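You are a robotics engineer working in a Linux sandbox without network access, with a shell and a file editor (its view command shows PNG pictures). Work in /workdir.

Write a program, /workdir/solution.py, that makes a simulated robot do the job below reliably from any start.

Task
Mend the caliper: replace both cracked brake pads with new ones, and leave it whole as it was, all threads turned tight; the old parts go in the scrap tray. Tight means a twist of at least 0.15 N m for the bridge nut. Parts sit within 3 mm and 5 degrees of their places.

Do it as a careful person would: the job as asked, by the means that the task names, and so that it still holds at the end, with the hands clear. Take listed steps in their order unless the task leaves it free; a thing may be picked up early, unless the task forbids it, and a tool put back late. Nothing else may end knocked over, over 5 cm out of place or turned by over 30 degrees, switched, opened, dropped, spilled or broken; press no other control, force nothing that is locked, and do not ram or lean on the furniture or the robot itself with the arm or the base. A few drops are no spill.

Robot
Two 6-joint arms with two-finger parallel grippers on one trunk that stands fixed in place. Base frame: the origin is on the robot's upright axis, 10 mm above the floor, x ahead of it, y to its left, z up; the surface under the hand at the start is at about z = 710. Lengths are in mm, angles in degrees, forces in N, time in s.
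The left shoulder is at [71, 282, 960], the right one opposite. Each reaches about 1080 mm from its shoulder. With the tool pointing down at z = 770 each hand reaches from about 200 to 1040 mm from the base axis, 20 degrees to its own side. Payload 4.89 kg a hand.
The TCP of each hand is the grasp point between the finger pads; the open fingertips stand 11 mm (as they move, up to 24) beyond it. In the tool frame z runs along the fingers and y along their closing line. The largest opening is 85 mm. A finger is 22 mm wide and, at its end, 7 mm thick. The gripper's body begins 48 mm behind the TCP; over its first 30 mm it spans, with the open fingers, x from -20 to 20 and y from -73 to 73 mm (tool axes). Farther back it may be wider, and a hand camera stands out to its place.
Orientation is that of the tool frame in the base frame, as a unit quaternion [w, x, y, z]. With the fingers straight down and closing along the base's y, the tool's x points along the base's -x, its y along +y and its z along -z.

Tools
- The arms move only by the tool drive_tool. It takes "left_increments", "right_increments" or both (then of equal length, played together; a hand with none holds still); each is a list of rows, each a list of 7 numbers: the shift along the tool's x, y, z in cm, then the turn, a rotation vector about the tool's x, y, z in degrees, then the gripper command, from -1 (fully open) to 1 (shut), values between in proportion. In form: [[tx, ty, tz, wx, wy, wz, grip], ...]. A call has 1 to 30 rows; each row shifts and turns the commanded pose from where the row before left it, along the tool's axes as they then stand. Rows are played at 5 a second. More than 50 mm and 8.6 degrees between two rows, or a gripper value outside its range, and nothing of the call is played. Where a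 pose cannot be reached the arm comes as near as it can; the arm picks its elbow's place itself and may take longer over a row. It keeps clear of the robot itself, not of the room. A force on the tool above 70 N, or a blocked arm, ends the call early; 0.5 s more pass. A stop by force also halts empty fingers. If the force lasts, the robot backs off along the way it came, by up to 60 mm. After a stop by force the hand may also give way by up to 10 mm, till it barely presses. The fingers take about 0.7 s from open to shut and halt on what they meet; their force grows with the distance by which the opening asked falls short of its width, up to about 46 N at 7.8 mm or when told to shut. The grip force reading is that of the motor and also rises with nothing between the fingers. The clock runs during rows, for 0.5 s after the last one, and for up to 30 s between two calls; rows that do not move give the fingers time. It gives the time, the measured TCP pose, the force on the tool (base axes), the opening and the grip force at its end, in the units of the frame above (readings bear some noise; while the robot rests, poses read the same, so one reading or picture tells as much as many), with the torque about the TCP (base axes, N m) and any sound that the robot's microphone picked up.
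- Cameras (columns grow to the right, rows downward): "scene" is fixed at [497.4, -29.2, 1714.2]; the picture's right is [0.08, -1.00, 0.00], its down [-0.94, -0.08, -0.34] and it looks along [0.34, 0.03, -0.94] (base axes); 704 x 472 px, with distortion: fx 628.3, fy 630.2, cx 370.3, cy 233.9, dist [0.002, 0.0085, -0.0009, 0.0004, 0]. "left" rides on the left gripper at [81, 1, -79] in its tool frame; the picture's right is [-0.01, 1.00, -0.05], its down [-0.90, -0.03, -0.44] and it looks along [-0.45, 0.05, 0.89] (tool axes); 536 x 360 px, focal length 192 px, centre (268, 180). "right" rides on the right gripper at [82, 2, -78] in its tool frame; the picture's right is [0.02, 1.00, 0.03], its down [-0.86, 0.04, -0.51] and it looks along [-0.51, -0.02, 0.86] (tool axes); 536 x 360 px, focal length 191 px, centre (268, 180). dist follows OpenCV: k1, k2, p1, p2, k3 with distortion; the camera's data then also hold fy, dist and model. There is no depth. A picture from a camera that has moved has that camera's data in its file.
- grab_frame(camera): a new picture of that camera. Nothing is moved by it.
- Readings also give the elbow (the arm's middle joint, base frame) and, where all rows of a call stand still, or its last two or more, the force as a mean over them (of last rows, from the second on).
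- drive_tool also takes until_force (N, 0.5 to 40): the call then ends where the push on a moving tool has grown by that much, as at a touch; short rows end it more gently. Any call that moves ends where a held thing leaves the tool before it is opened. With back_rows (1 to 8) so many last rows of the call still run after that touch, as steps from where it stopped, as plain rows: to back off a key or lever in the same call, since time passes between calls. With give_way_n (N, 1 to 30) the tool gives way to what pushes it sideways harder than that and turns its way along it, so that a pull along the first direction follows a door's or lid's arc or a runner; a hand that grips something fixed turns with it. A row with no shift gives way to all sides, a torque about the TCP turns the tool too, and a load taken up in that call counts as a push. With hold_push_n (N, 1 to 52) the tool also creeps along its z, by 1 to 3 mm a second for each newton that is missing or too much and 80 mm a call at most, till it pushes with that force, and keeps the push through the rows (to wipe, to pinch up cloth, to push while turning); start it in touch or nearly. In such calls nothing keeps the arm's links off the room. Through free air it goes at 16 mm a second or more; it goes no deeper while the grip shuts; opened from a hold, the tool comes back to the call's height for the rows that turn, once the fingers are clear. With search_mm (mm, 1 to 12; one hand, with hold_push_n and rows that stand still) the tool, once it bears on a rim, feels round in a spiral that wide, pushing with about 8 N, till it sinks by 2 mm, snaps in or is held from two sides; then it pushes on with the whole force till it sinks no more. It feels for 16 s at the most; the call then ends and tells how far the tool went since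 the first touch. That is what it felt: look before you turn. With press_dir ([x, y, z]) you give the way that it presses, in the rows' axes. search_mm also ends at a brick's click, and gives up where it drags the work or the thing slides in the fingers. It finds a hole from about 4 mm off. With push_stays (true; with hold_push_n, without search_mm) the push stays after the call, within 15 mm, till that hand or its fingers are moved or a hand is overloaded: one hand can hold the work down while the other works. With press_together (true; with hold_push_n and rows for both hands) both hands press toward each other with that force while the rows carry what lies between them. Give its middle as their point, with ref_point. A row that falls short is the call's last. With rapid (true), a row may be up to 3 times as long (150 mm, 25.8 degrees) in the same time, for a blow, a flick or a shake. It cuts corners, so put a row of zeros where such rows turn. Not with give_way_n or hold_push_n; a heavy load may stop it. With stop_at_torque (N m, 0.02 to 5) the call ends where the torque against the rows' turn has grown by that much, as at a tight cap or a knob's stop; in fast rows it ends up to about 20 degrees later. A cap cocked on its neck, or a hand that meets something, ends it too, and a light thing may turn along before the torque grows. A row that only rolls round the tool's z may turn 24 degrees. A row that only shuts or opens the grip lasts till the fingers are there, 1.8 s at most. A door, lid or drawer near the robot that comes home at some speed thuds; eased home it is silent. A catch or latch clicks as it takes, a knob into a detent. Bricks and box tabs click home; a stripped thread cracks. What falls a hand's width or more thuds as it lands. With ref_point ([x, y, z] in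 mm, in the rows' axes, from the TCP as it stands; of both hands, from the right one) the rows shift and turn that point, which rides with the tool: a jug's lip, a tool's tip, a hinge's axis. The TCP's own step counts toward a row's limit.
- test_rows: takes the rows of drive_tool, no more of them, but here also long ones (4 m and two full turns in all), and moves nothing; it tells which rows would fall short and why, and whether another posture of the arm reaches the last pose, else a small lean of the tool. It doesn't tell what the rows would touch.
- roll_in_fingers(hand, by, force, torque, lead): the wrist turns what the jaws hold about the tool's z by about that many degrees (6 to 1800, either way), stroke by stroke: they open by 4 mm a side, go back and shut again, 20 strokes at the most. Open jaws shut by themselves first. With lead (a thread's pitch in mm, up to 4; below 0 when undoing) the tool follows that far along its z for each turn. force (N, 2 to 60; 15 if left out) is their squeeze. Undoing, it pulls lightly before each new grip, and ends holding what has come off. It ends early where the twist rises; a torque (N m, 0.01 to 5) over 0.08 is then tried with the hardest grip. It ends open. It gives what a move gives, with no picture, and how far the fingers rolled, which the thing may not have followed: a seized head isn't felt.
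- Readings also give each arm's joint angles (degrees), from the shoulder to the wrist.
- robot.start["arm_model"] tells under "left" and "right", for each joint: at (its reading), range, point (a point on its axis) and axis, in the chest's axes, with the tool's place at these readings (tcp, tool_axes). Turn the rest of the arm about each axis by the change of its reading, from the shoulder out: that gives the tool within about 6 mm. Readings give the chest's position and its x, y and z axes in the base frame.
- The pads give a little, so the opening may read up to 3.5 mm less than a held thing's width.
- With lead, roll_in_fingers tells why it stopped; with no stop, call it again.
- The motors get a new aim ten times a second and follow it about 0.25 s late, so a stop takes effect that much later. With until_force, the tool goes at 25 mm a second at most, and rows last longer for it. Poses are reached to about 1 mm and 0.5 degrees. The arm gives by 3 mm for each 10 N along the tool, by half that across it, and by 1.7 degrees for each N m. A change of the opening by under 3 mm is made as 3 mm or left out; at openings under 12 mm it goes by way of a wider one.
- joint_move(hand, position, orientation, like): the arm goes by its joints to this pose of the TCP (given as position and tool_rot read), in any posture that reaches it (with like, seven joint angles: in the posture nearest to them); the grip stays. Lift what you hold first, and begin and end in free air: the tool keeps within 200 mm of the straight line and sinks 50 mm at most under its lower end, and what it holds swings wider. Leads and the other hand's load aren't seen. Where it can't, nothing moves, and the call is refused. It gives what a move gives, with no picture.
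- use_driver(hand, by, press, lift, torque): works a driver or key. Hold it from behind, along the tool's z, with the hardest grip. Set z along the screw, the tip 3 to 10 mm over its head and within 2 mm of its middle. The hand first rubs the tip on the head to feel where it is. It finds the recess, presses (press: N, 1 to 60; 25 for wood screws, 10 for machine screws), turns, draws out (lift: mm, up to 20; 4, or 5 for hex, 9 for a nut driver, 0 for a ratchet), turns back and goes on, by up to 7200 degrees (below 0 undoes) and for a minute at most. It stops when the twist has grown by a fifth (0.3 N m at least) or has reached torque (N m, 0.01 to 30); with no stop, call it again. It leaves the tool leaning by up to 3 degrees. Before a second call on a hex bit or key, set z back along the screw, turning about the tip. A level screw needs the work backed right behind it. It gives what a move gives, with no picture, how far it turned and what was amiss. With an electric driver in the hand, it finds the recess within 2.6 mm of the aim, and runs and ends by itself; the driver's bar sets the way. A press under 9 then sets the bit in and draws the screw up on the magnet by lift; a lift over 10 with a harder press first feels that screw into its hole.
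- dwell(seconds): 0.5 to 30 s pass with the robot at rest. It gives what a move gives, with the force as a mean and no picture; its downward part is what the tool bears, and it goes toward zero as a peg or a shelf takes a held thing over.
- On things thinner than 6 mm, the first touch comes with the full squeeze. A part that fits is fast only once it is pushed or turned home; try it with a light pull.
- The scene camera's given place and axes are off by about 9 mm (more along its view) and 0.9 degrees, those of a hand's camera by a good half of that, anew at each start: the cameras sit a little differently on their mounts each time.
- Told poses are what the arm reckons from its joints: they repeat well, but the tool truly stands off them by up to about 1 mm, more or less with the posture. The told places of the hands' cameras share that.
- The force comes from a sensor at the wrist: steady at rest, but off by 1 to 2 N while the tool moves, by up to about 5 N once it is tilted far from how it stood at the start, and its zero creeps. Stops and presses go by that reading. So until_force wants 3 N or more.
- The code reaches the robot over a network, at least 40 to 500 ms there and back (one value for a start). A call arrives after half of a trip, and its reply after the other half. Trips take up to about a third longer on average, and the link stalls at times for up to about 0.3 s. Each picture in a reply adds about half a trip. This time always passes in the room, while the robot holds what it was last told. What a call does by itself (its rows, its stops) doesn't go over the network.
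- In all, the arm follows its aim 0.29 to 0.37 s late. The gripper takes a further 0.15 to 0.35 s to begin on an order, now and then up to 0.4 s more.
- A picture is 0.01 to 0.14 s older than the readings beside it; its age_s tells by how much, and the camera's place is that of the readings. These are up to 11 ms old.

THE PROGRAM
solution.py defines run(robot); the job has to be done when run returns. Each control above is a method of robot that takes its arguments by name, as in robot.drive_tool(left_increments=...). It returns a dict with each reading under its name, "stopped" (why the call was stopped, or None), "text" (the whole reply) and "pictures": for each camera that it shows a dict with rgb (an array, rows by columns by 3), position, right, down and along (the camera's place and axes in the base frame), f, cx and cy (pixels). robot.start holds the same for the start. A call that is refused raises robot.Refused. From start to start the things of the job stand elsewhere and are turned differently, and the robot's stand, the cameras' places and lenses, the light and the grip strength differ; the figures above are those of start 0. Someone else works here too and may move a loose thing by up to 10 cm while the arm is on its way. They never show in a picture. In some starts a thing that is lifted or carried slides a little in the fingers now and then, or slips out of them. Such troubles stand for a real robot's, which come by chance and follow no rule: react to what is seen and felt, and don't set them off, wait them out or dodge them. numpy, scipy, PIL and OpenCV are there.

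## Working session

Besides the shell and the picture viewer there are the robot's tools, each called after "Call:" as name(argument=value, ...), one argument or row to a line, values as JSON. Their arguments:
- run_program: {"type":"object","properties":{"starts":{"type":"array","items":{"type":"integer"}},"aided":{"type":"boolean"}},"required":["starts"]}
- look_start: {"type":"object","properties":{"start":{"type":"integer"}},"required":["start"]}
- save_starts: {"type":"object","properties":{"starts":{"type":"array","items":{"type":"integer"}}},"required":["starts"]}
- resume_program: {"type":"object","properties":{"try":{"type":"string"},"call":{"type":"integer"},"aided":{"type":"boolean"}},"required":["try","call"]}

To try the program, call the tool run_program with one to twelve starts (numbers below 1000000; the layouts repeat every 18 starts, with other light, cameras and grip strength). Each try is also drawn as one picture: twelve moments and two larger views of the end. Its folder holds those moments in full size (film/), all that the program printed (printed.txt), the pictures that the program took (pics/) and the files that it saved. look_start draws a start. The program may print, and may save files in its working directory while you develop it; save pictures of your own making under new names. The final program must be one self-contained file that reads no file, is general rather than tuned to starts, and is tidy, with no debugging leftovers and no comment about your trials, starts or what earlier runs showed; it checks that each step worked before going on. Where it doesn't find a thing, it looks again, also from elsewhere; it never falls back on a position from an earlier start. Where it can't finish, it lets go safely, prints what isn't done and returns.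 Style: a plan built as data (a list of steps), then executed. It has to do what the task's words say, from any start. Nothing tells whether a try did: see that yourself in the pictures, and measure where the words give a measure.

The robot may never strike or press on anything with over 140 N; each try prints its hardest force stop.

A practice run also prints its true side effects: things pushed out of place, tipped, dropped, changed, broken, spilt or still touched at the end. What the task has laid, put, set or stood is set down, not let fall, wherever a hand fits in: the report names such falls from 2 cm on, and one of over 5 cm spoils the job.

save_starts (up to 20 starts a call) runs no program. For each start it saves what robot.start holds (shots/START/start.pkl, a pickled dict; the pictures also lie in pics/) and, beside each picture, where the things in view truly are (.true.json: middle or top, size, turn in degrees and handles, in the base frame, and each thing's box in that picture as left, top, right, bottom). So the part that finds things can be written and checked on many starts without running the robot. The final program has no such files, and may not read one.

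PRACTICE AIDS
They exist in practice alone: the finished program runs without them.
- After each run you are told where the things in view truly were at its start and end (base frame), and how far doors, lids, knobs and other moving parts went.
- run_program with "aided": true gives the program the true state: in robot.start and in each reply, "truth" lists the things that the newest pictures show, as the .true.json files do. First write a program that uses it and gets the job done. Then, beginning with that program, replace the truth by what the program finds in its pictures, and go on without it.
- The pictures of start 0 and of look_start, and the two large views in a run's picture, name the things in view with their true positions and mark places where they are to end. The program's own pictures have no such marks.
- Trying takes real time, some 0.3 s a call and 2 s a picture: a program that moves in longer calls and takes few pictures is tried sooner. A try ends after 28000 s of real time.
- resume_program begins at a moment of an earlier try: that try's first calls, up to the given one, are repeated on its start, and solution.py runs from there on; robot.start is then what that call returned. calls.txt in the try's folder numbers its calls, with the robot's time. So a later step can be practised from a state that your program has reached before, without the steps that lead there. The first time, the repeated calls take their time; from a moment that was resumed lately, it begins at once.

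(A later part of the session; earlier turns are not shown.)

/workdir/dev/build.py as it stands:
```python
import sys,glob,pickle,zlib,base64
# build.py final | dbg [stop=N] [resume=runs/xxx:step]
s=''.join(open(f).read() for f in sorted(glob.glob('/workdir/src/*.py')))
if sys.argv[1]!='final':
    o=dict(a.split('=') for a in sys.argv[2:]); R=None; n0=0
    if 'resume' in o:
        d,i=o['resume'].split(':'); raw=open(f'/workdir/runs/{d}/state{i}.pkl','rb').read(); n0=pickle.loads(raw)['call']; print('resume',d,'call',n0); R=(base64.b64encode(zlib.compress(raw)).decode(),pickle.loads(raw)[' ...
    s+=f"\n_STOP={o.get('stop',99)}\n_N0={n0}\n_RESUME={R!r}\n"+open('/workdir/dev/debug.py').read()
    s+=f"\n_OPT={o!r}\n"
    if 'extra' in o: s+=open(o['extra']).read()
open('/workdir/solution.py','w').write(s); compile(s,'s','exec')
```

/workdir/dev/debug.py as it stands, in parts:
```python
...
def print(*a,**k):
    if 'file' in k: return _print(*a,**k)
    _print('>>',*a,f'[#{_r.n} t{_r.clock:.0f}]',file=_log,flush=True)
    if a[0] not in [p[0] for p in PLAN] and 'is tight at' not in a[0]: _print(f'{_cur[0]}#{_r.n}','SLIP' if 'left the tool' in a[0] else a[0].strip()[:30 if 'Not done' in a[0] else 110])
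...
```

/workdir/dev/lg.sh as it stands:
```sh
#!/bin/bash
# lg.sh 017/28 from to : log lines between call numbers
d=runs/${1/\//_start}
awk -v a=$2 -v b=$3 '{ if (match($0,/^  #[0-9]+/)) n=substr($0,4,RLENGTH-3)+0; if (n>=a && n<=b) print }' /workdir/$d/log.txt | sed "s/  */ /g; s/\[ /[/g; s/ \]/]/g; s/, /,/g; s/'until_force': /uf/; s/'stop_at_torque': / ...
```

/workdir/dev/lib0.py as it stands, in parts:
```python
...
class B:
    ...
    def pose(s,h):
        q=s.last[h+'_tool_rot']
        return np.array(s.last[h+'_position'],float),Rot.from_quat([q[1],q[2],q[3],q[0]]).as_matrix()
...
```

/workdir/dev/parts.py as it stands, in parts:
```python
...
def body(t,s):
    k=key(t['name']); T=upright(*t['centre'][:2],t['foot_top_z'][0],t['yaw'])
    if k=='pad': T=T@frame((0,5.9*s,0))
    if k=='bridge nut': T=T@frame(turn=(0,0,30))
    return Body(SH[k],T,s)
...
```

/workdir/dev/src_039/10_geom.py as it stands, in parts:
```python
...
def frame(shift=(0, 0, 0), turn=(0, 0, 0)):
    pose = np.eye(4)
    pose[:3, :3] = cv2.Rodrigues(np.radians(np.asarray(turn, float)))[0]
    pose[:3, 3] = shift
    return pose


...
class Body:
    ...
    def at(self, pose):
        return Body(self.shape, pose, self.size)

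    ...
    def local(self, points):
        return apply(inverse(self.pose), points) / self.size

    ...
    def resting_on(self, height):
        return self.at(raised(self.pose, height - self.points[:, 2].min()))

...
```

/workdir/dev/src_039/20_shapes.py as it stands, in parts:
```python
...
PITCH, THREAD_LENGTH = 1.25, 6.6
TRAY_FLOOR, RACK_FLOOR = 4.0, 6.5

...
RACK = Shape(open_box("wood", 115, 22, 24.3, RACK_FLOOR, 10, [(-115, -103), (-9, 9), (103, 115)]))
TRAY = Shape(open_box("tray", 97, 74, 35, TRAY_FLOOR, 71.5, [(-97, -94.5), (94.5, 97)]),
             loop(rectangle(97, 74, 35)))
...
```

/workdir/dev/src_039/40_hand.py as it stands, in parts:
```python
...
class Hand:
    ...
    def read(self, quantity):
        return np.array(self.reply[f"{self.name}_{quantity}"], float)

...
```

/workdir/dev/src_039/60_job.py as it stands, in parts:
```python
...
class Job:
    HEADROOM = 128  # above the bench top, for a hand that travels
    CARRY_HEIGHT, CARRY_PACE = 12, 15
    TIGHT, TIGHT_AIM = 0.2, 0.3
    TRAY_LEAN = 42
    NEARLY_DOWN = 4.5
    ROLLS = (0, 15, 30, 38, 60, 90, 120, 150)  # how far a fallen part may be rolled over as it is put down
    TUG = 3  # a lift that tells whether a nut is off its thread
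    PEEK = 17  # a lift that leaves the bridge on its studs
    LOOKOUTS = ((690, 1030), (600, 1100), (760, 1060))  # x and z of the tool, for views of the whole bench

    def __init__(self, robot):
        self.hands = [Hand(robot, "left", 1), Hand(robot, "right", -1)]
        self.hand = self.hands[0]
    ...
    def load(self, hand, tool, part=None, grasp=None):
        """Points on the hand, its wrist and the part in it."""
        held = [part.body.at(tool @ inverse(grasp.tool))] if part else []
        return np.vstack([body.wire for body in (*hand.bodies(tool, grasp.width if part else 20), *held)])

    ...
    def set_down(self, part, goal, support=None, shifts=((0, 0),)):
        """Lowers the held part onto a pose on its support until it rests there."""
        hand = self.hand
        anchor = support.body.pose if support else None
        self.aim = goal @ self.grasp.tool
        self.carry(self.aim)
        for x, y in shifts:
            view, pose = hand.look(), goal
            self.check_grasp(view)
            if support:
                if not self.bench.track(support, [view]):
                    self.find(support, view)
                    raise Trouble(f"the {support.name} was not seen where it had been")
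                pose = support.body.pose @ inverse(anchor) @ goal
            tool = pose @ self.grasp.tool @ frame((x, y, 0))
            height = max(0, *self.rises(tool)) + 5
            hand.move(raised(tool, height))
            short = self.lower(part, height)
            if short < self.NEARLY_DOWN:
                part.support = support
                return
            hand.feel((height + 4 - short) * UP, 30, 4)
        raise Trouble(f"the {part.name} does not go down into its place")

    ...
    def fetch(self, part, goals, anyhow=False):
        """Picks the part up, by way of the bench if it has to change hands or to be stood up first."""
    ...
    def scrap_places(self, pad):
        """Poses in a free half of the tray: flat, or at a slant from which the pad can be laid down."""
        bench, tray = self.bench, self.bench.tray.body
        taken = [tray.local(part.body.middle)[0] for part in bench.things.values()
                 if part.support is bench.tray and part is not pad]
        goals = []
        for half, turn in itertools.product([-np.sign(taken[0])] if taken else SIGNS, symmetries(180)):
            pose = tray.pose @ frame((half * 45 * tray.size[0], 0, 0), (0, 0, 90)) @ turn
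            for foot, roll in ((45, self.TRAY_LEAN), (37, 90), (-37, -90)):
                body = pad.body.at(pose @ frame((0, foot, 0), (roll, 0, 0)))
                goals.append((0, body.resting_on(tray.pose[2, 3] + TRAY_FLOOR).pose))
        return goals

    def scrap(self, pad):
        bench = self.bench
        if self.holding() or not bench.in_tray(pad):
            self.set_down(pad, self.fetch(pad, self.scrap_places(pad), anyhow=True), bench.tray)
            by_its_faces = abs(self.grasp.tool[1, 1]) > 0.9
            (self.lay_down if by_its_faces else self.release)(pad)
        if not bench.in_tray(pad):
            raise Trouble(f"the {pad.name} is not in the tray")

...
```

```bash
cd /workdir && dev/lg.sh 041/207 222 276 175 | grep -v "n3 g[2-7]5" 
```

```text
 #222 t516 l n18 d[0 0 -68.3] g0 {uf30} p [773.4,66.7,881.6] F [-0.9,-0.2,-2.0] Mz 0.01 w 4.8 79.6 
 #223 t517 l n1 d[0 0 0.7] g0 p [773.6,66.0,880.7] F [-0.8,-0.1,-1.9] Mz 0.01 w 4.8 79.7 
 #224 t523 l n27 d[-114.3 -160.4 166.5] wz-94 g0 p [757.6,-221.0,795.8] F [-1.0,0.1,-3.2] Mz 0.08 w 4.8 79.6 
 m29 check_grasp near old pad v[225] ok [0.91] [-1 0.1 -0.2 0.2 0.7 0] err [0.4 0.7 0.7] yaw 0.6 tilt 42.0/42
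 m30 track tray v[225] ok [0.84] [0.3 0.5 -0.3 0 0 0.4] err [1.9 -0.3 -0.4] yaw 0.7 tilt 0.0/0
 #226 t525 l n3 d[-0.6 2.8 4.2] g0 p [758.5,-221.9,790.9] F [-1.0,0.2,-3.0] Mz 0.08 w 4.8 79.7 
 #227 t527 l n6 d[-0.1 7.3 8.2] g0 {uf4} p [758.0,-221.5,786.7] F [-0.6,0.1,-1.8] Mz 0.04 w 4.8 79.1 stopped in row 6 (left hand): the force on the tool changed by as much as 
 #228 t528 l n2 g0 p [758.4,-221.5,787.1] F [-0.1,0.4,-0.3] Mz 0.05 w 4.8 79.3 
 #229 t529 l n1 d[0 -0.3 -0.4] g0 p [758.2,-221.6,787.2] F [-0.2,0.1,-2.1] Mz 0.04 w 4.8 79.5 
 #230 t531 l n3 g15 p [758.3,-221.5,787.3] F [-0.5,0.6,-1.0] Mz 0.04 w 14.7 0.3 
 #237 t544 l n3 g85 p [757.6,-221.9,787.3] F [-0.5,-1.1,1.1] Mz 0.03 w 85.1 0.1 
 #238 t546 l n5 d[0 0 -25] g85 p [754.8,-205.6,805.7] F [-0.3,-0.6,-1.6] Mz 0.02 w 85.1 0.0 
 #239 t550 l n14 d[-21.2 -77.1 -24.8] wz17 g85 p [782.8,-242.5,871.5] F [-0.6,-0.1,0.4] Mz 0.01 w 85.1 0.1 
 m31 track tray v[240] ok [0.93] [-0.7 -0.8 -0.1 0 0 -0.3] err [0.9 0.1 -0.6] yaw 0.4 tilt 0.0/0
 m32 lay_down near old pad v[240] ok [0.9,0.32,0.9,0.9] [0.4 -1.4 -8.7 0.2 -0.4 1] err [0.6 0.7 -0.5] yaw 0.2 tilt 90.2/90
>> scrap the far cracked pad [#240 t550]
 #241 t557 l n22 d[-262.2 203.6 -45.9] wz-98 g18 p [816.9,133.2,865.7] F [-0.8,-0.5,0.3] Mz 0.02 w 18.5 0.0 
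 m33 track caliper v[242] ok [0.92] [0.3 -0.2 -0.3 0 0 0] err [-0.5 0.4 -0.3] yaw -0.2 tilt 0.0/0
 m34 track far old pad v[242] ok [0.83] [0.1 0.1 0.7 0 0 -0.1] err [0.4 0 1.2] yaw -0.3 tilt 0.0/0
 #243 t560 l n10 d[60.5 -0.5 21.1] g18 p [826.0,73.2,844.3] F [-0.6,-0.2,1.2] Mz 0.03 w 18.5 0.1 
 m35 track far old pad v[242,244] ok [0.84] [0 -0.1 0.3 0 0 -0] err [0.4 0 1.5] yaw -0.3 tilt 0.0/0
 #245 t562 l n3 d[-0.2 0.5 9.8] g18 p [825.4,73.9,834.4] F [-0.4,-0.5,1.1] Mz 0.02 w 18.5 0.1 
 #246 t565 l n11 d[0 0 22] g18 {uf5} p [825.6,73.3,812.3] F [-0.6,0.1,0.7] Mz 0.01 w 18.5 0.1 
 #247 t567 l n3 g0 p [825.7,73.5,812.6] F [-1.3,-0.3,1.0] Mz 0.01 w 4.8 79.6 
 #248 t571 l n15 d[0 0 -57.8] g0 {uf30} p [825.8,73.4,871.0] F [-0.8,0.0,-2.1] Mz 0.0 w 4.8 79.5 
 #249 t572 l n1 d[0 0 0.6] g0 p [825.8,73.4,870.9] F [-0.7,-0.3,-2.4] Mz -0.01 w 4.8 79.7 
 #250 t579 l n30 d[284.5 -107.4 158.1] wz84 g0 p [777.3,-301.9,826.8] F [-1.0,0.8,-2.4] Mz 0.05 w 4.8 79.2 
 #251 t581 l n3 d[1.7 -3.4 2.9] wz1 g0 p [776.3,-306.2,827.3] F [-0.8,0.4,-2.7] Mz 0.05 w 4.8 79.7 
 m36 check_grasp far old pad v[252] ok [0.99] [-0.5 0.2 -0.4 0.1 0.5 0.1] err [0.8 1.2 0.3] yaw 0.9 tilt 42.1/42
 m37 track tray v[252] ok [0.97] [-1.3 0.4 0 0 0 0.4] err [1 1.5 -0.6] yaw 0.8 tilt 0.0/0
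 #253 t583 l n3 d[-0.8 4.3 4.2] g0 p [777.2,-305.6,821.1] F [-1.1,0.2,-2.8] Mz 0.08 w 4.8 79.4 
 #254 t585 l n21 d[-0.2 27.8 31.1] g0 {uf4} p [777.4,-306.1,809.1] F [-0.7,1.0,-1.9] Mz 0.08 w 4.8 79.4 stopped in row 9 (left hand): the force on the tool changed by as much 
 #255 t586 l n2 g0 p [777.4,-306.2,809.2] F [-0.9,0.4,-2.3] Mz 0.07 w 4.8 79.7 
 #256 t588 l n5 d[0.1 -10.7 -11.9] g0 {uf30} p [777.5,-306.3,824.2] F [-1.1,0.5,-3.1] Mz 0.06 w 4.8 79.9 
>> the far old pad does not go down into its place [#256 t588]
 #257 t590 l n5 d[0.1 -16.7 -18.6] g0 {uf30} p [778.3,-306.0,849.2] F [-1.2,0.1,-3.0] Mz 0.08 w 4.8 79.8 
 #258 t592 l n6 d[0.3 -39.7 -44.4] g0 p [777.2,-306.1,908.5] F [-0.9,0.1,-3.5] Mz 0.03 w 4.8 79.5 
 #259 t596 l n14 d[-0.4 54.4 60.7] g0 p [777.8,-306.6,827.2] F [-0.6,-0.1,-2.1] Mz 0.05 w 4.8 79.3 
 m38 check_grasp far old pad v[260] ok [0.99] [-0.5 0.1 -0.4 0 0.4 0] err [0 1.1 0.7] yaw 0.8 tilt 41.7/42
 m39 track tray v[260] ok [0.98] [0.1 -0.3 -0.1 0 0 -0] err [0.8 1.3 -0.7] yaw 0.8 tilt 0.0/0
 #261 t598 l n3 d[0.5 4.5 3.7] g0 p [776.8,-305.8,821.2] F [-1.0,0.3,-2.8] Mz 0.08 w 4.8 79.5 
 #262 t603 l n21 d[-0.2 27.9 31] g0 {uf4} p [777.0,-306.0,786.5] F [-1.1,-0.4,-1.8] Mz 0.1 w 4.8 79.0 stopped in row 21 (left hand): the force on the tool changed by as much a
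 #263 t604 l n2 g0 p [777.0,-306.1,786.8] F [-1.5,0.0,-2.4] Mz 0.12 w 4.8 80.0 
 #264 t606 l n3 g15 p [777.1,-305.9,786.7] F [-1.3,0.7,-0.1] Mz 0.09 w 14.7 0.3 
 #271 t619 l n3 g85 p [777.0,-305.7,786.2] F [-1.7,0.1,0.0] Mz 0.14 w 85.1 0.1 
 #272 t621 l n5 d[0 0 -25] g85 p [773.4,-290.2,805.0] F [-0.6,0.1,-0.5] Mz 0.01 w 85.1 0.0 
 #273 t624 l n14 d[-16.1 -4.2 -72.2] wz17 g85 p [783.2,-240.7,871.5] F [-1.0,-0.5,0.2] Mz 0.06 w 85.1 0.0 
 m40 track tray v[274] ok [0.93] [1.2 0.1 -0.1 0 0 -0.4] err [1.1 0.1 -0.8] yaw 0.4 tilt 0.0/0
 m41 lay_down far old pad v[274] ok [0.88,0.9,0.87,0.87] [-0.4 -1.3 -3 -1.4 -0.2 0.6] err [0.3 0.2 0.3] yaw -0.5 tilt 88.6/90
>> fit the far new pad [#274 t624]
 #275 t631 l n23 d[-371.1 505.3 -97.3] wz-74 g18 p [790.6,437.1,864.9] F [-0.8,-0.7,0.9] Mz 0.0 w 18.0 0.2 
 m42 track rack v[276] ok [0.99] [-0.7 0 0.1 0 0 0.1] err [-0.3 -0.5 0.5] yaw 0.0 tilt 0.0/0
 m43 track far new pad v[276] ok [0.91] [-0.5 0.6 -0.2 0 0 0.3] err [-0.4 -0.6 0.4] yaw -0.0 tilt 0.0/0
```

```bash
cd /workdir && python - <<'E'
import pickle,glob,numpy as np
for f in sorted(glob.glob('runs/041_*/state5.pkl')+glob.glob('runs/036_*/state5.pkl')+glob.glob('runs/030_*/state5.pkl')):
    S=pickle.load(open(f,'rb')); s=S['things']['tray'][0][2]; c=S['things']['caliper'][0][2][0]
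    print(f[5:17],'tray',s[:2].round(3),'pad',round(c,3),'gap to wall',round(94.5*s[0]-45*s[0]-45-1.9*c,1),end=' |\n')
E
```

```text
030_start36/ tray [1.    1.032] pad 0.929 gap to wall 2.8 |
030_start38/ tray [1.037 1.01 ] pad 0.963 gap to wall 4.5 |
030_start41/ tray [0.991 0.985] pad 0.961 gap to wall 2.2 |
030_start43/ tray [0.968 1.085] pad 0.967 gap to wall 1.1 |
030_start45/ tray [0.964 1.025] pad 0.985 gap to wall 0.9 |
030_start46/ tray [1.044 1.05 ] pad 0.947 gap to wall 4.9 |
030_start47/ tray [1.009 1.087] pad 0.935 gap to wall 3.2 |
030_start48/ tray [1.003 1.028] pad 1.004 gap to wall 2.8 |
030_start49/ tray [1.033 0.978] pad 1.005 gap to wall 4.2 |
030_start50/ tray [1.042 1.035] pad 0.952 gap to wall 4.8 |
030_start51/ tray [0.993 1.043] pad 0.925 gap to wall 2.4 |
030_start53/ tray [0.955 0.975] pad 0.966 gap to wall 0.4 |
036_start112 tray [0.952 1.039] pad 0.935 gap to wall 0.3 |
036_start113 tray [0.989 0.982] pad 0.963 gap to wall 2.1 |
036_start114 tray [0.987 0.984] pad 0.954 gap to wall 2.1 |
036_start115 tray [0.964 1.083] pad 0.968 gap to wall 0.9 |
036_start117 tray [0.975 1.037] pad 0.986 gap to wall 1.4 |
036_start118 tray [1.032 1.044] pad 0.948 gap to wall 4.3 |
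036_start119 tray [1.015 1.1  ] pad 0.942 gap to wall 3.4 |
036_start120 tray [1.015 1.043] pad 1.008 gap to wall 3.3 |
036_start121 tray [1.022 0.969] pad 1.001 gap to wall 3.7 |
036_start122 tray [1.04 1.03] pad 0.95 gap to wall 4.7 |
036_start123 tray [0.995 1.037] pad 0.929 gap to wall 2.5 |
041_start201 tray [1.004 1.009] pad 0.946 gap to wall 2.9 |
041_start202 tray [0.959 1.043] pad 0.933 gap to wall 0.7 |
041_start207 tray [0.98  1.043] pad 0.987 gap to wall 1.6 |
```

```bash
cd /workdir && python - <<'E'
def sub(f,a,b):
    s=open(f).read(); assert s.count(a)==1,(a,s.count(a)); open(f,'w').write(s.replace(a,b))
sub('src/20_shapes.py','TRAY_FLOOR, RACK_FLOOR = 4.0, 6.5','TRAY_FLOOR, TRAY_WALL_X, RACK_FLOOR = 4.0, 94.5, 6.5')
sub('src/20_shapes.py','[(-97, -94.5), (94.5, 97)]','[(-97, -TRAY_WALL_X), (TRAY_WALL_X, 97)]')
sub('src/60_job.py','    TRAY_LEAN = 42\n','    TRAY_LEAN, WALL_GAP = 42, 6\n')
sub('src/60_job.py','''                body = pad.body.at(pose @ frame((0, foot, 0), (roll, 0, 0)))
                goals.append((0, body.resting_on(tray.pose[2, 3] + TRAY_FLOOR).pose))
''','''                body = pad.body.at(pose @ frame((0, foot, 0), (roll, 0, 0))).resting_on(tray.pose[2, 3] + TRAY_FLOOR)
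                inward = max(0, abs(tray.local(body.points)[:, 0]).max() + self.WALL_GAP - TRAY_WALL_X)
                goals.append((0, frame(-half * inward * tray.pose[:3, 0]) @ body.pose))
''')
sub('src/60_job.py','''            self.set_down(pad, self.fetch(pad, self.scrap_places(pad), anyhow=True), bench.tray)
''','''            goal = self.fetch(pad, self.scrap_places(pad), anyhow=True)
            self.set_down(pad, goal, bench.tray, [(0, 0), (0, 4), (0, -4)])
''')
sub('src/60_job.py','''"""Lowers the held part onto a pose on its support until it rests there."""''','''"""Lowers the held part onto a pose on its support, trying each shift of the tool until it rests there."""''')
E
awk 'length>120{print FILENAME": "FNR}' src/*.py; python dev/build.py dbg stop=7
```

```text
(no output)
```

Call:
run_program(
  starts=[207,202,53,43],
  aided=true,
)

```text
start 207: the program ran to its end; ended at 607 s after 265 calls; force stops 0; side effects: none; picture: runs/042_start207/film.png
truly, at the start (base frame, mm): new brake pad middle [768.0, 381.0, 756.0], turned -106.0 degrees; new brake pad middle [798.0, 487.0, 756.0], turned -106.0 degrees; pad spring middle [800.0, 70.0, 788.0], turned -82.0 degrees; caliper bridge middle [800.0, 70.0, 798.0], turned -82.0 degrees; bridge nut middle [791.0, 136.0, 801.0], turned -82.0 degrees; bridge nut middle [809.0, 3.0, 801.0], turned -82.0 degrees; cracked brake pad middle [819.0, 72.0, 767.0], turned -82.0 degrees; cracked brake pad middle [780.0, 67.0, 767.0], turned 98.0 degrees; scrap tray top [768.0, -273.0, 717.0], turned -78.0 degrees; pad rack middle [783.0, 434.0, 725.0], turned -106.0 degrees; brake caliper middle [800.0, 70.0, 762.0], turned -82.0 degrees; scrap tray middle [768.0, -273.0,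 731.0], turned -78.0 degrees
truly, at the end (base frame, mm): new brake pad middle [768.0, 381.0, 756.0], turned -106.0 degrees; new brake pad middle [798.0, 487.0, 756.0], turned -106.0 degrees; pad spring middle [660.0, 300.0, 719.0], turned -82.0 degrees; caliper bridge middle [661.0, 60.0, 727.0], turned -82.0 degrees; bridge nut middle [740.0, 239.0, 719.0], turned -22.0 degrees; bridge nut middle [741.0, -121.0, 719.0], turned -82.0 degrees; cracked brake pad middle [780.0, -323.0, 726.0], turned -168.0 degrees; cracked brake pad middle [763.0, -245.0, 726.0], turned -168.0 degrees; scrap tray top [768.0, -271.0, 717.0], turned -78.0 degrees; scrap tray middle [768.0, -271.0, 731.0], turned -78.0 degrees; socket wrench middle [894.0, -134.0, 776.0], turned -68.0 degrees; wrench stand middle [894.0, -134.0, 725.0], turned -68.0 degrees; brake caliper middle [800.0, 69.0, 762.0], turned -82.0 degrees
15#265 The caliper is mended.

start 202: the program ran to its end; ended at 657 s after 284 calls; force stops 0; side effects: none; picture: runs/042_start202/film.png
truly, at the start (base frame, mm): new brake pad middle [772.0, 291.0, 761.0], turned -114.0 degrees; new brake pad middle [815.0, 386.0, 761.0], turned -114.0 degrees; pad spring middle [767.0, 74.0, 791.0], turned -76.0 degrees; caliper bridge middle [767.0, 74.0, 800.0], turned -76.0 degrees; bridge nut middle [751.0, 136.0, 804.0], turned -76.0 degrees; bridge nut middle [782.0, 12.0, 804.0], turned -76.0 degrees; cracked brake pad middle [785.0, 79.0, 772.0], turned -76.0 degrees; cracked brake pad middle [748.0, 70.0, 772.0], turned 104.0 degrees; scrap tray top [720.0, -258.0, 724.0], turned -88.0 degrees; scrap tray middle [720.0, -258.0, 738.0], turned -88.0 degrees; pad rack middle [793.0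, 339.0, 732.0], turned -114.0 degrees; brake caliper middle [767.0, 74.0, 766.0], turned -76.0 degrees; socket wrench middle [899.0, 65.0, 780.0], turned -113.0 degrees
truly, at the end (base frame, mm): new brake pad middle [772.0, 291.0, 761.0], turned -114.0 degrees; new brake pad middle [815.0, 386.0, 761.0], turned -114.0 degrees; pad spring middle [880.0, -140.0, 726.0], turned 105.0 degrees; caliper bridge middle [640.0, 0.0, 733.0], turned -76.0 degrees; bridge nut middle [658.0, 220.0, 725.0], turned 44.0 degrees; bridge nut middle [760.0, -100.0, 725.0], turned -16.0 degrees; cracked brake pad middle [723.0, -308.0, 732.0], turned -177.0 degrees; cracked brake pad middle [719.0, -210.0, 732.0], turned 2.0 degrees; scrap tray top [720.0, -258.0, 724.0], turned -88.0 degrees; scrap tray middle [720.0, -258.0, 738.0], turned -88.0 degrees; brake caliper middle [767.0, 74.0, 766.0], turned -76.0 degrees; socket wrench middle [899.0, 65.0, 780.0], turned -113.0 degrees; wrench stand middle [899.0, 65.0, 732.0], turned -113.0 degrees
4#202 the spring slipped from the fingers
15#284 The caliper is mended.

start 53: the program ran to its end; ended at 611 s after 263 calls; force stops 0; side effects: none; picture: runs/042_start53/film.png
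truly, at the start (base frame, mm): new brake pad middle [665.0, 389.0, 765.0], turned -116.0 degrees; new brake pad middle [712.0, 487.0, 765.0], turned -116.0 degrees; pad spring middle [775.0, 102.0, 797.0], turned -79.0 degrees; caliper bridge middle [775.0, 102.0, 806.0], turned -79.0 degrees; bridge nut middle [763.0, 167.0, 810.0], turned -79.0 degrees; bridge nut middle [788.0, 37.0, 810.0], turned -79.0 degrees; cracked brake pad middle [795.0, 106.0, 777.0], turned -79.0 degrees; cracked brake pad middle [756.0, 98.0, 777.0], turned 101.0 degrees; scrap tray top [776.0, -240.0, 727.0], turned -98.0 degrees; pad rack middle [689.0, 438.0, 735.0], turned -116.0 degrees; brake caliper middle [775.0, 102.0, 771.0], turned -79.0 degrees; scrap tray middle [776.0, -240.0, 741.0], turned -98.0 degrees
truly, at the end (base frame, mm): new brake pad middle [665.0, 389.0, 765.0], turned -116.0 degrees; new brake pad middle [712.0, 487.0, 765.0], turned -116.0 degrees; pad spring middle [801.0, 360.0, 729.0], turned 56.0 degrees; caliper bridge middle [641.0, 39.0, 737.0], turned -79.0 degrees; bridge nut middle [761.0, -81.0, 729.0], turned -19.0 degrees; cracked brake pad middle [770.0, -274.0, 736.0], turned 173.0 degrees; cracked brake pad middle [782.0, -201.0, 736.0], turned 172.0 degrees; scrap tray top [777.0, -236.0, 727.0], turned -98.0 degrees; scrap tray middle [777.0, -236.0, 741.0], turned -98.0 degrees; socket wrench middle [977.0, -76.0, 785.0], turned 5.0 degrees; wrench stand middle [977.0, -76.0, 736.0], turned 5.0 degrees; pad rack middle [689.0, 438.0, 735.0], turned -116.0 degrees; brake caliper middle [776.0, 101.0, 771.0], turned -79.0 degrees
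6#253 the far old pad is not seen in the tray
15#263 The caliper is mended.

start 43: the program ran to its end; ended at 551 s after 249 calls; force stops 0; side effects: none; picture: runs/042_start43/film.png
truly, at the start (base frame, mm): new brake pad middle [680.0, 312.0, 768.0], turned 100.0 degrees; new brake pad middle [662.0, 419.0, 768.0], turned 100.0 degrees; pad spring middle [831.0, 147.0, 800.0], turned -90.0 degrees; caliper bridge middle [831.0, 147.0, 809.0], turned -90.0 degrees; bridge nut middle [831.0, 213.0, 812.0], turned -90.0 degrees; bridge nut middle [831.0, 81.0, 812.0], turned -90.0 degrees; cracked brake pad middle [851.0, 147.0, 779.0], turned -90.0 degrees; cracked brake pad middle [812.0, 147.0, 779.0], turned 90.0 degrees; scrap tray top [763.0, -173.0, 730.0], turned -92.0 degrees; pad rack middle [670.0, 367.0, 738.0], turned -80.0 degrees; scrap tray middle [763.0, -173.0, 743.0], turned -92.0 degrees; socket wrench middle [905.0, -62.0, 788.0], turned -117.0 degrees; brake caliper middle [831.0, 147.0, 774.0], turned -90.0 degrees; wrench stand middle [905.0, -62.0, 738.0], turned -117.0 degrees
truly, at the end (base frame, mm): new brake pad middle [680.0, 312.0, 768.0], turned 100.0 degrees; new brake pad middle [662.0, 419.0, 768.0], turned 100.0 degrees; pad spring middle [880.0, 401.0, 732.0], turned 90.0 degrees; caliper bridge middle [680.0, 120.0, 740.0], turned -90.0 degrees; bridge nut middle [800.0, 321.0, 731.0], turned -30.0 degrees; bridge nut middle [800.0, -20.0, 731.0], turned -30.0 degrees; cracked brake pad middle [761.0, -219.0, 738.0], turned 178.0 degrees; cracked brake pad middle [763.0, -143.0, 738.0], turned 178.0 degrees; scrap tray top [763.0, -173.0, 730.0], turned -92.0 degrees; scrap tray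 middle [763.0, -173.0, 743.0], turned -92.0 degrees; socket wrench middle [905.0, -62.0, 788.0], turned -117.0 degrees; wrench stand middle [905.0, -62.0, 738.0], turned -117.0 degrees; brake caliper middle [832.0, 147.0, 774.0], turned -90.0 degrees
15#249 The caliper is mended.
```

```bash
cd /workdir && dev/lg.sh 042/53 236 263 165 | grep -E "m[0-9]+ |uf4|>>"; for s in 207 202 43; do grep -h "lay_down" runs/042_start$s/log.txt | sed 's/  */ /g' | cut -c1-150; done
```

```text
 m36 check_grasp far old pad v[239] ok [0.69] [-1.4 -0.5 -0.3 -0.4 1.2 0.2] err [-0.1 2.7 1.8] yaw -0.8 tilt 41.4/42
 m37 check_grasp far old pad v[239] ok [0.95] [-3.6 -0.7 -3.9 -0.5 3.3 -0] err [0.4 0.3 -1.1] yaw 0.5 tilt 41.5/42
 m38 track tray v[239] ok [0.98] [0.4 0.6 0.2 0 0 0.3] err [-0.1 2.1 -0] yaw 0.4 tilt 0.0/0
 #241 t560 l n22 d[3.7 29.3 31.7] g0 {uf4} p [772.1,-258.7,797.3] F [0.9,-0.2,-1.9] Mz -0.02 w 4.8 46.5 stopped in row 22 (left hand): the force on the tool changed 
 m39 track tray v[253] ok [0.93] [-0.4 -0.4 0.2 0 0 -0.2] err [0.2 1.6 0.2] yaw 0.2 tilt 0.0/0
 m40 lay_down far old pad v[253] NO [0.54,0.54,0.52,0.2] err [1 -6.1 -1.3] yaw -0.8 tilt 90.0/90 BAD
>> the far old pad is not seen in the tray [#253 t582]
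 m42 track tray v[259,261,263] ok [0.95] [-1.5 -0.3 0.8 0 0 0] err [0.3 0.1 1] yaw 0.2 tilt 0.0/0
 m42 hunt far old pad v[259,261,263] ok [0.04,0.96] [1.8 1.6 6 0 0.4 -0] err [-0.3 0.1 0.3] yaw -0.4 tilt 90.0/90 tray 10.5s
>> The caliper is mended [#263 t611]
 m32 lay_down near old pad v[239] ok [0.91] [-0.4 -1. -6.6 0.2 -0.1 0.8] err [ 0.7 1.1 -0.9] yaw 0.5 tilt 90.2/90 0.0s
 m39 lay_down far old pad v[265] ok [0.86, 0.49, 0.63, 0.86] [ 0.5 -1.1 -7.5 -1.5 -0.4 0.6] err [ 0.6 -0.1 0.3] yaw 0.4 tilt 88.5/90 0.1s
 m36 lay_down near old pad v[256] ok [0.86, 0.91] [ 1. 0. 0.4 -0.4 -0.3 -0.2] err [ 0.9 -1.2 0.9] yaw 0.0 tilt 89.6/90 0.1s
 m43 lay_down far old pad v[284] ok [0.99] [-0.2 -0.4 -2.2 -0.5 -0.3 0.6] err [1.1 0.2 1.4] yaw -0.6 tilt 89.5/90 0.0s
 m33 lay_down near old pad v[223] ok [0.91] [-0. 0.1 -5.4 0.1 -0.1 0.9] err [-0.7 -0.6 1.9] yaw -0.1 tilt 90.1/90 0.0s
 m40 lay_down far old pad v[249] ok [0.94] [-0.4 0.4 -0.2 -0.1 -0.5 0.9] err [-0.1 -0.8 1.5] yaw 0.0 tilt 89.9/90 0.0s
```

```bash
cd /workdir && python dev/build.py final && cp solution.py dev/final_043.py && rm -rf dev/src_043 && cp -r src dev/src_043; grep -nE "open\(|pickle|truth|start [0-9]|debug|TODO|imwrite|np\.load" solution.py; tail -14 solution.py
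```

```text
        attempt(job.recover, *parts) and attempt(skill, job, *parts) for _ in range(RETRIES))


def run(robot):
    job = Job(robot)
    for number, step in enumerate(PLAN):
        if not execute(job, step):
            if job.holding() and not attempt(job.park, job.held) and job.holding():
                attempt(job.unload)
            attempt(job.recover)
            attempt(job.withdraw)
            print("Not done: " + "; ".join(title for title, _, _ in PLAN[number:-1]))
            return
    print("The caliper is mended.")
```

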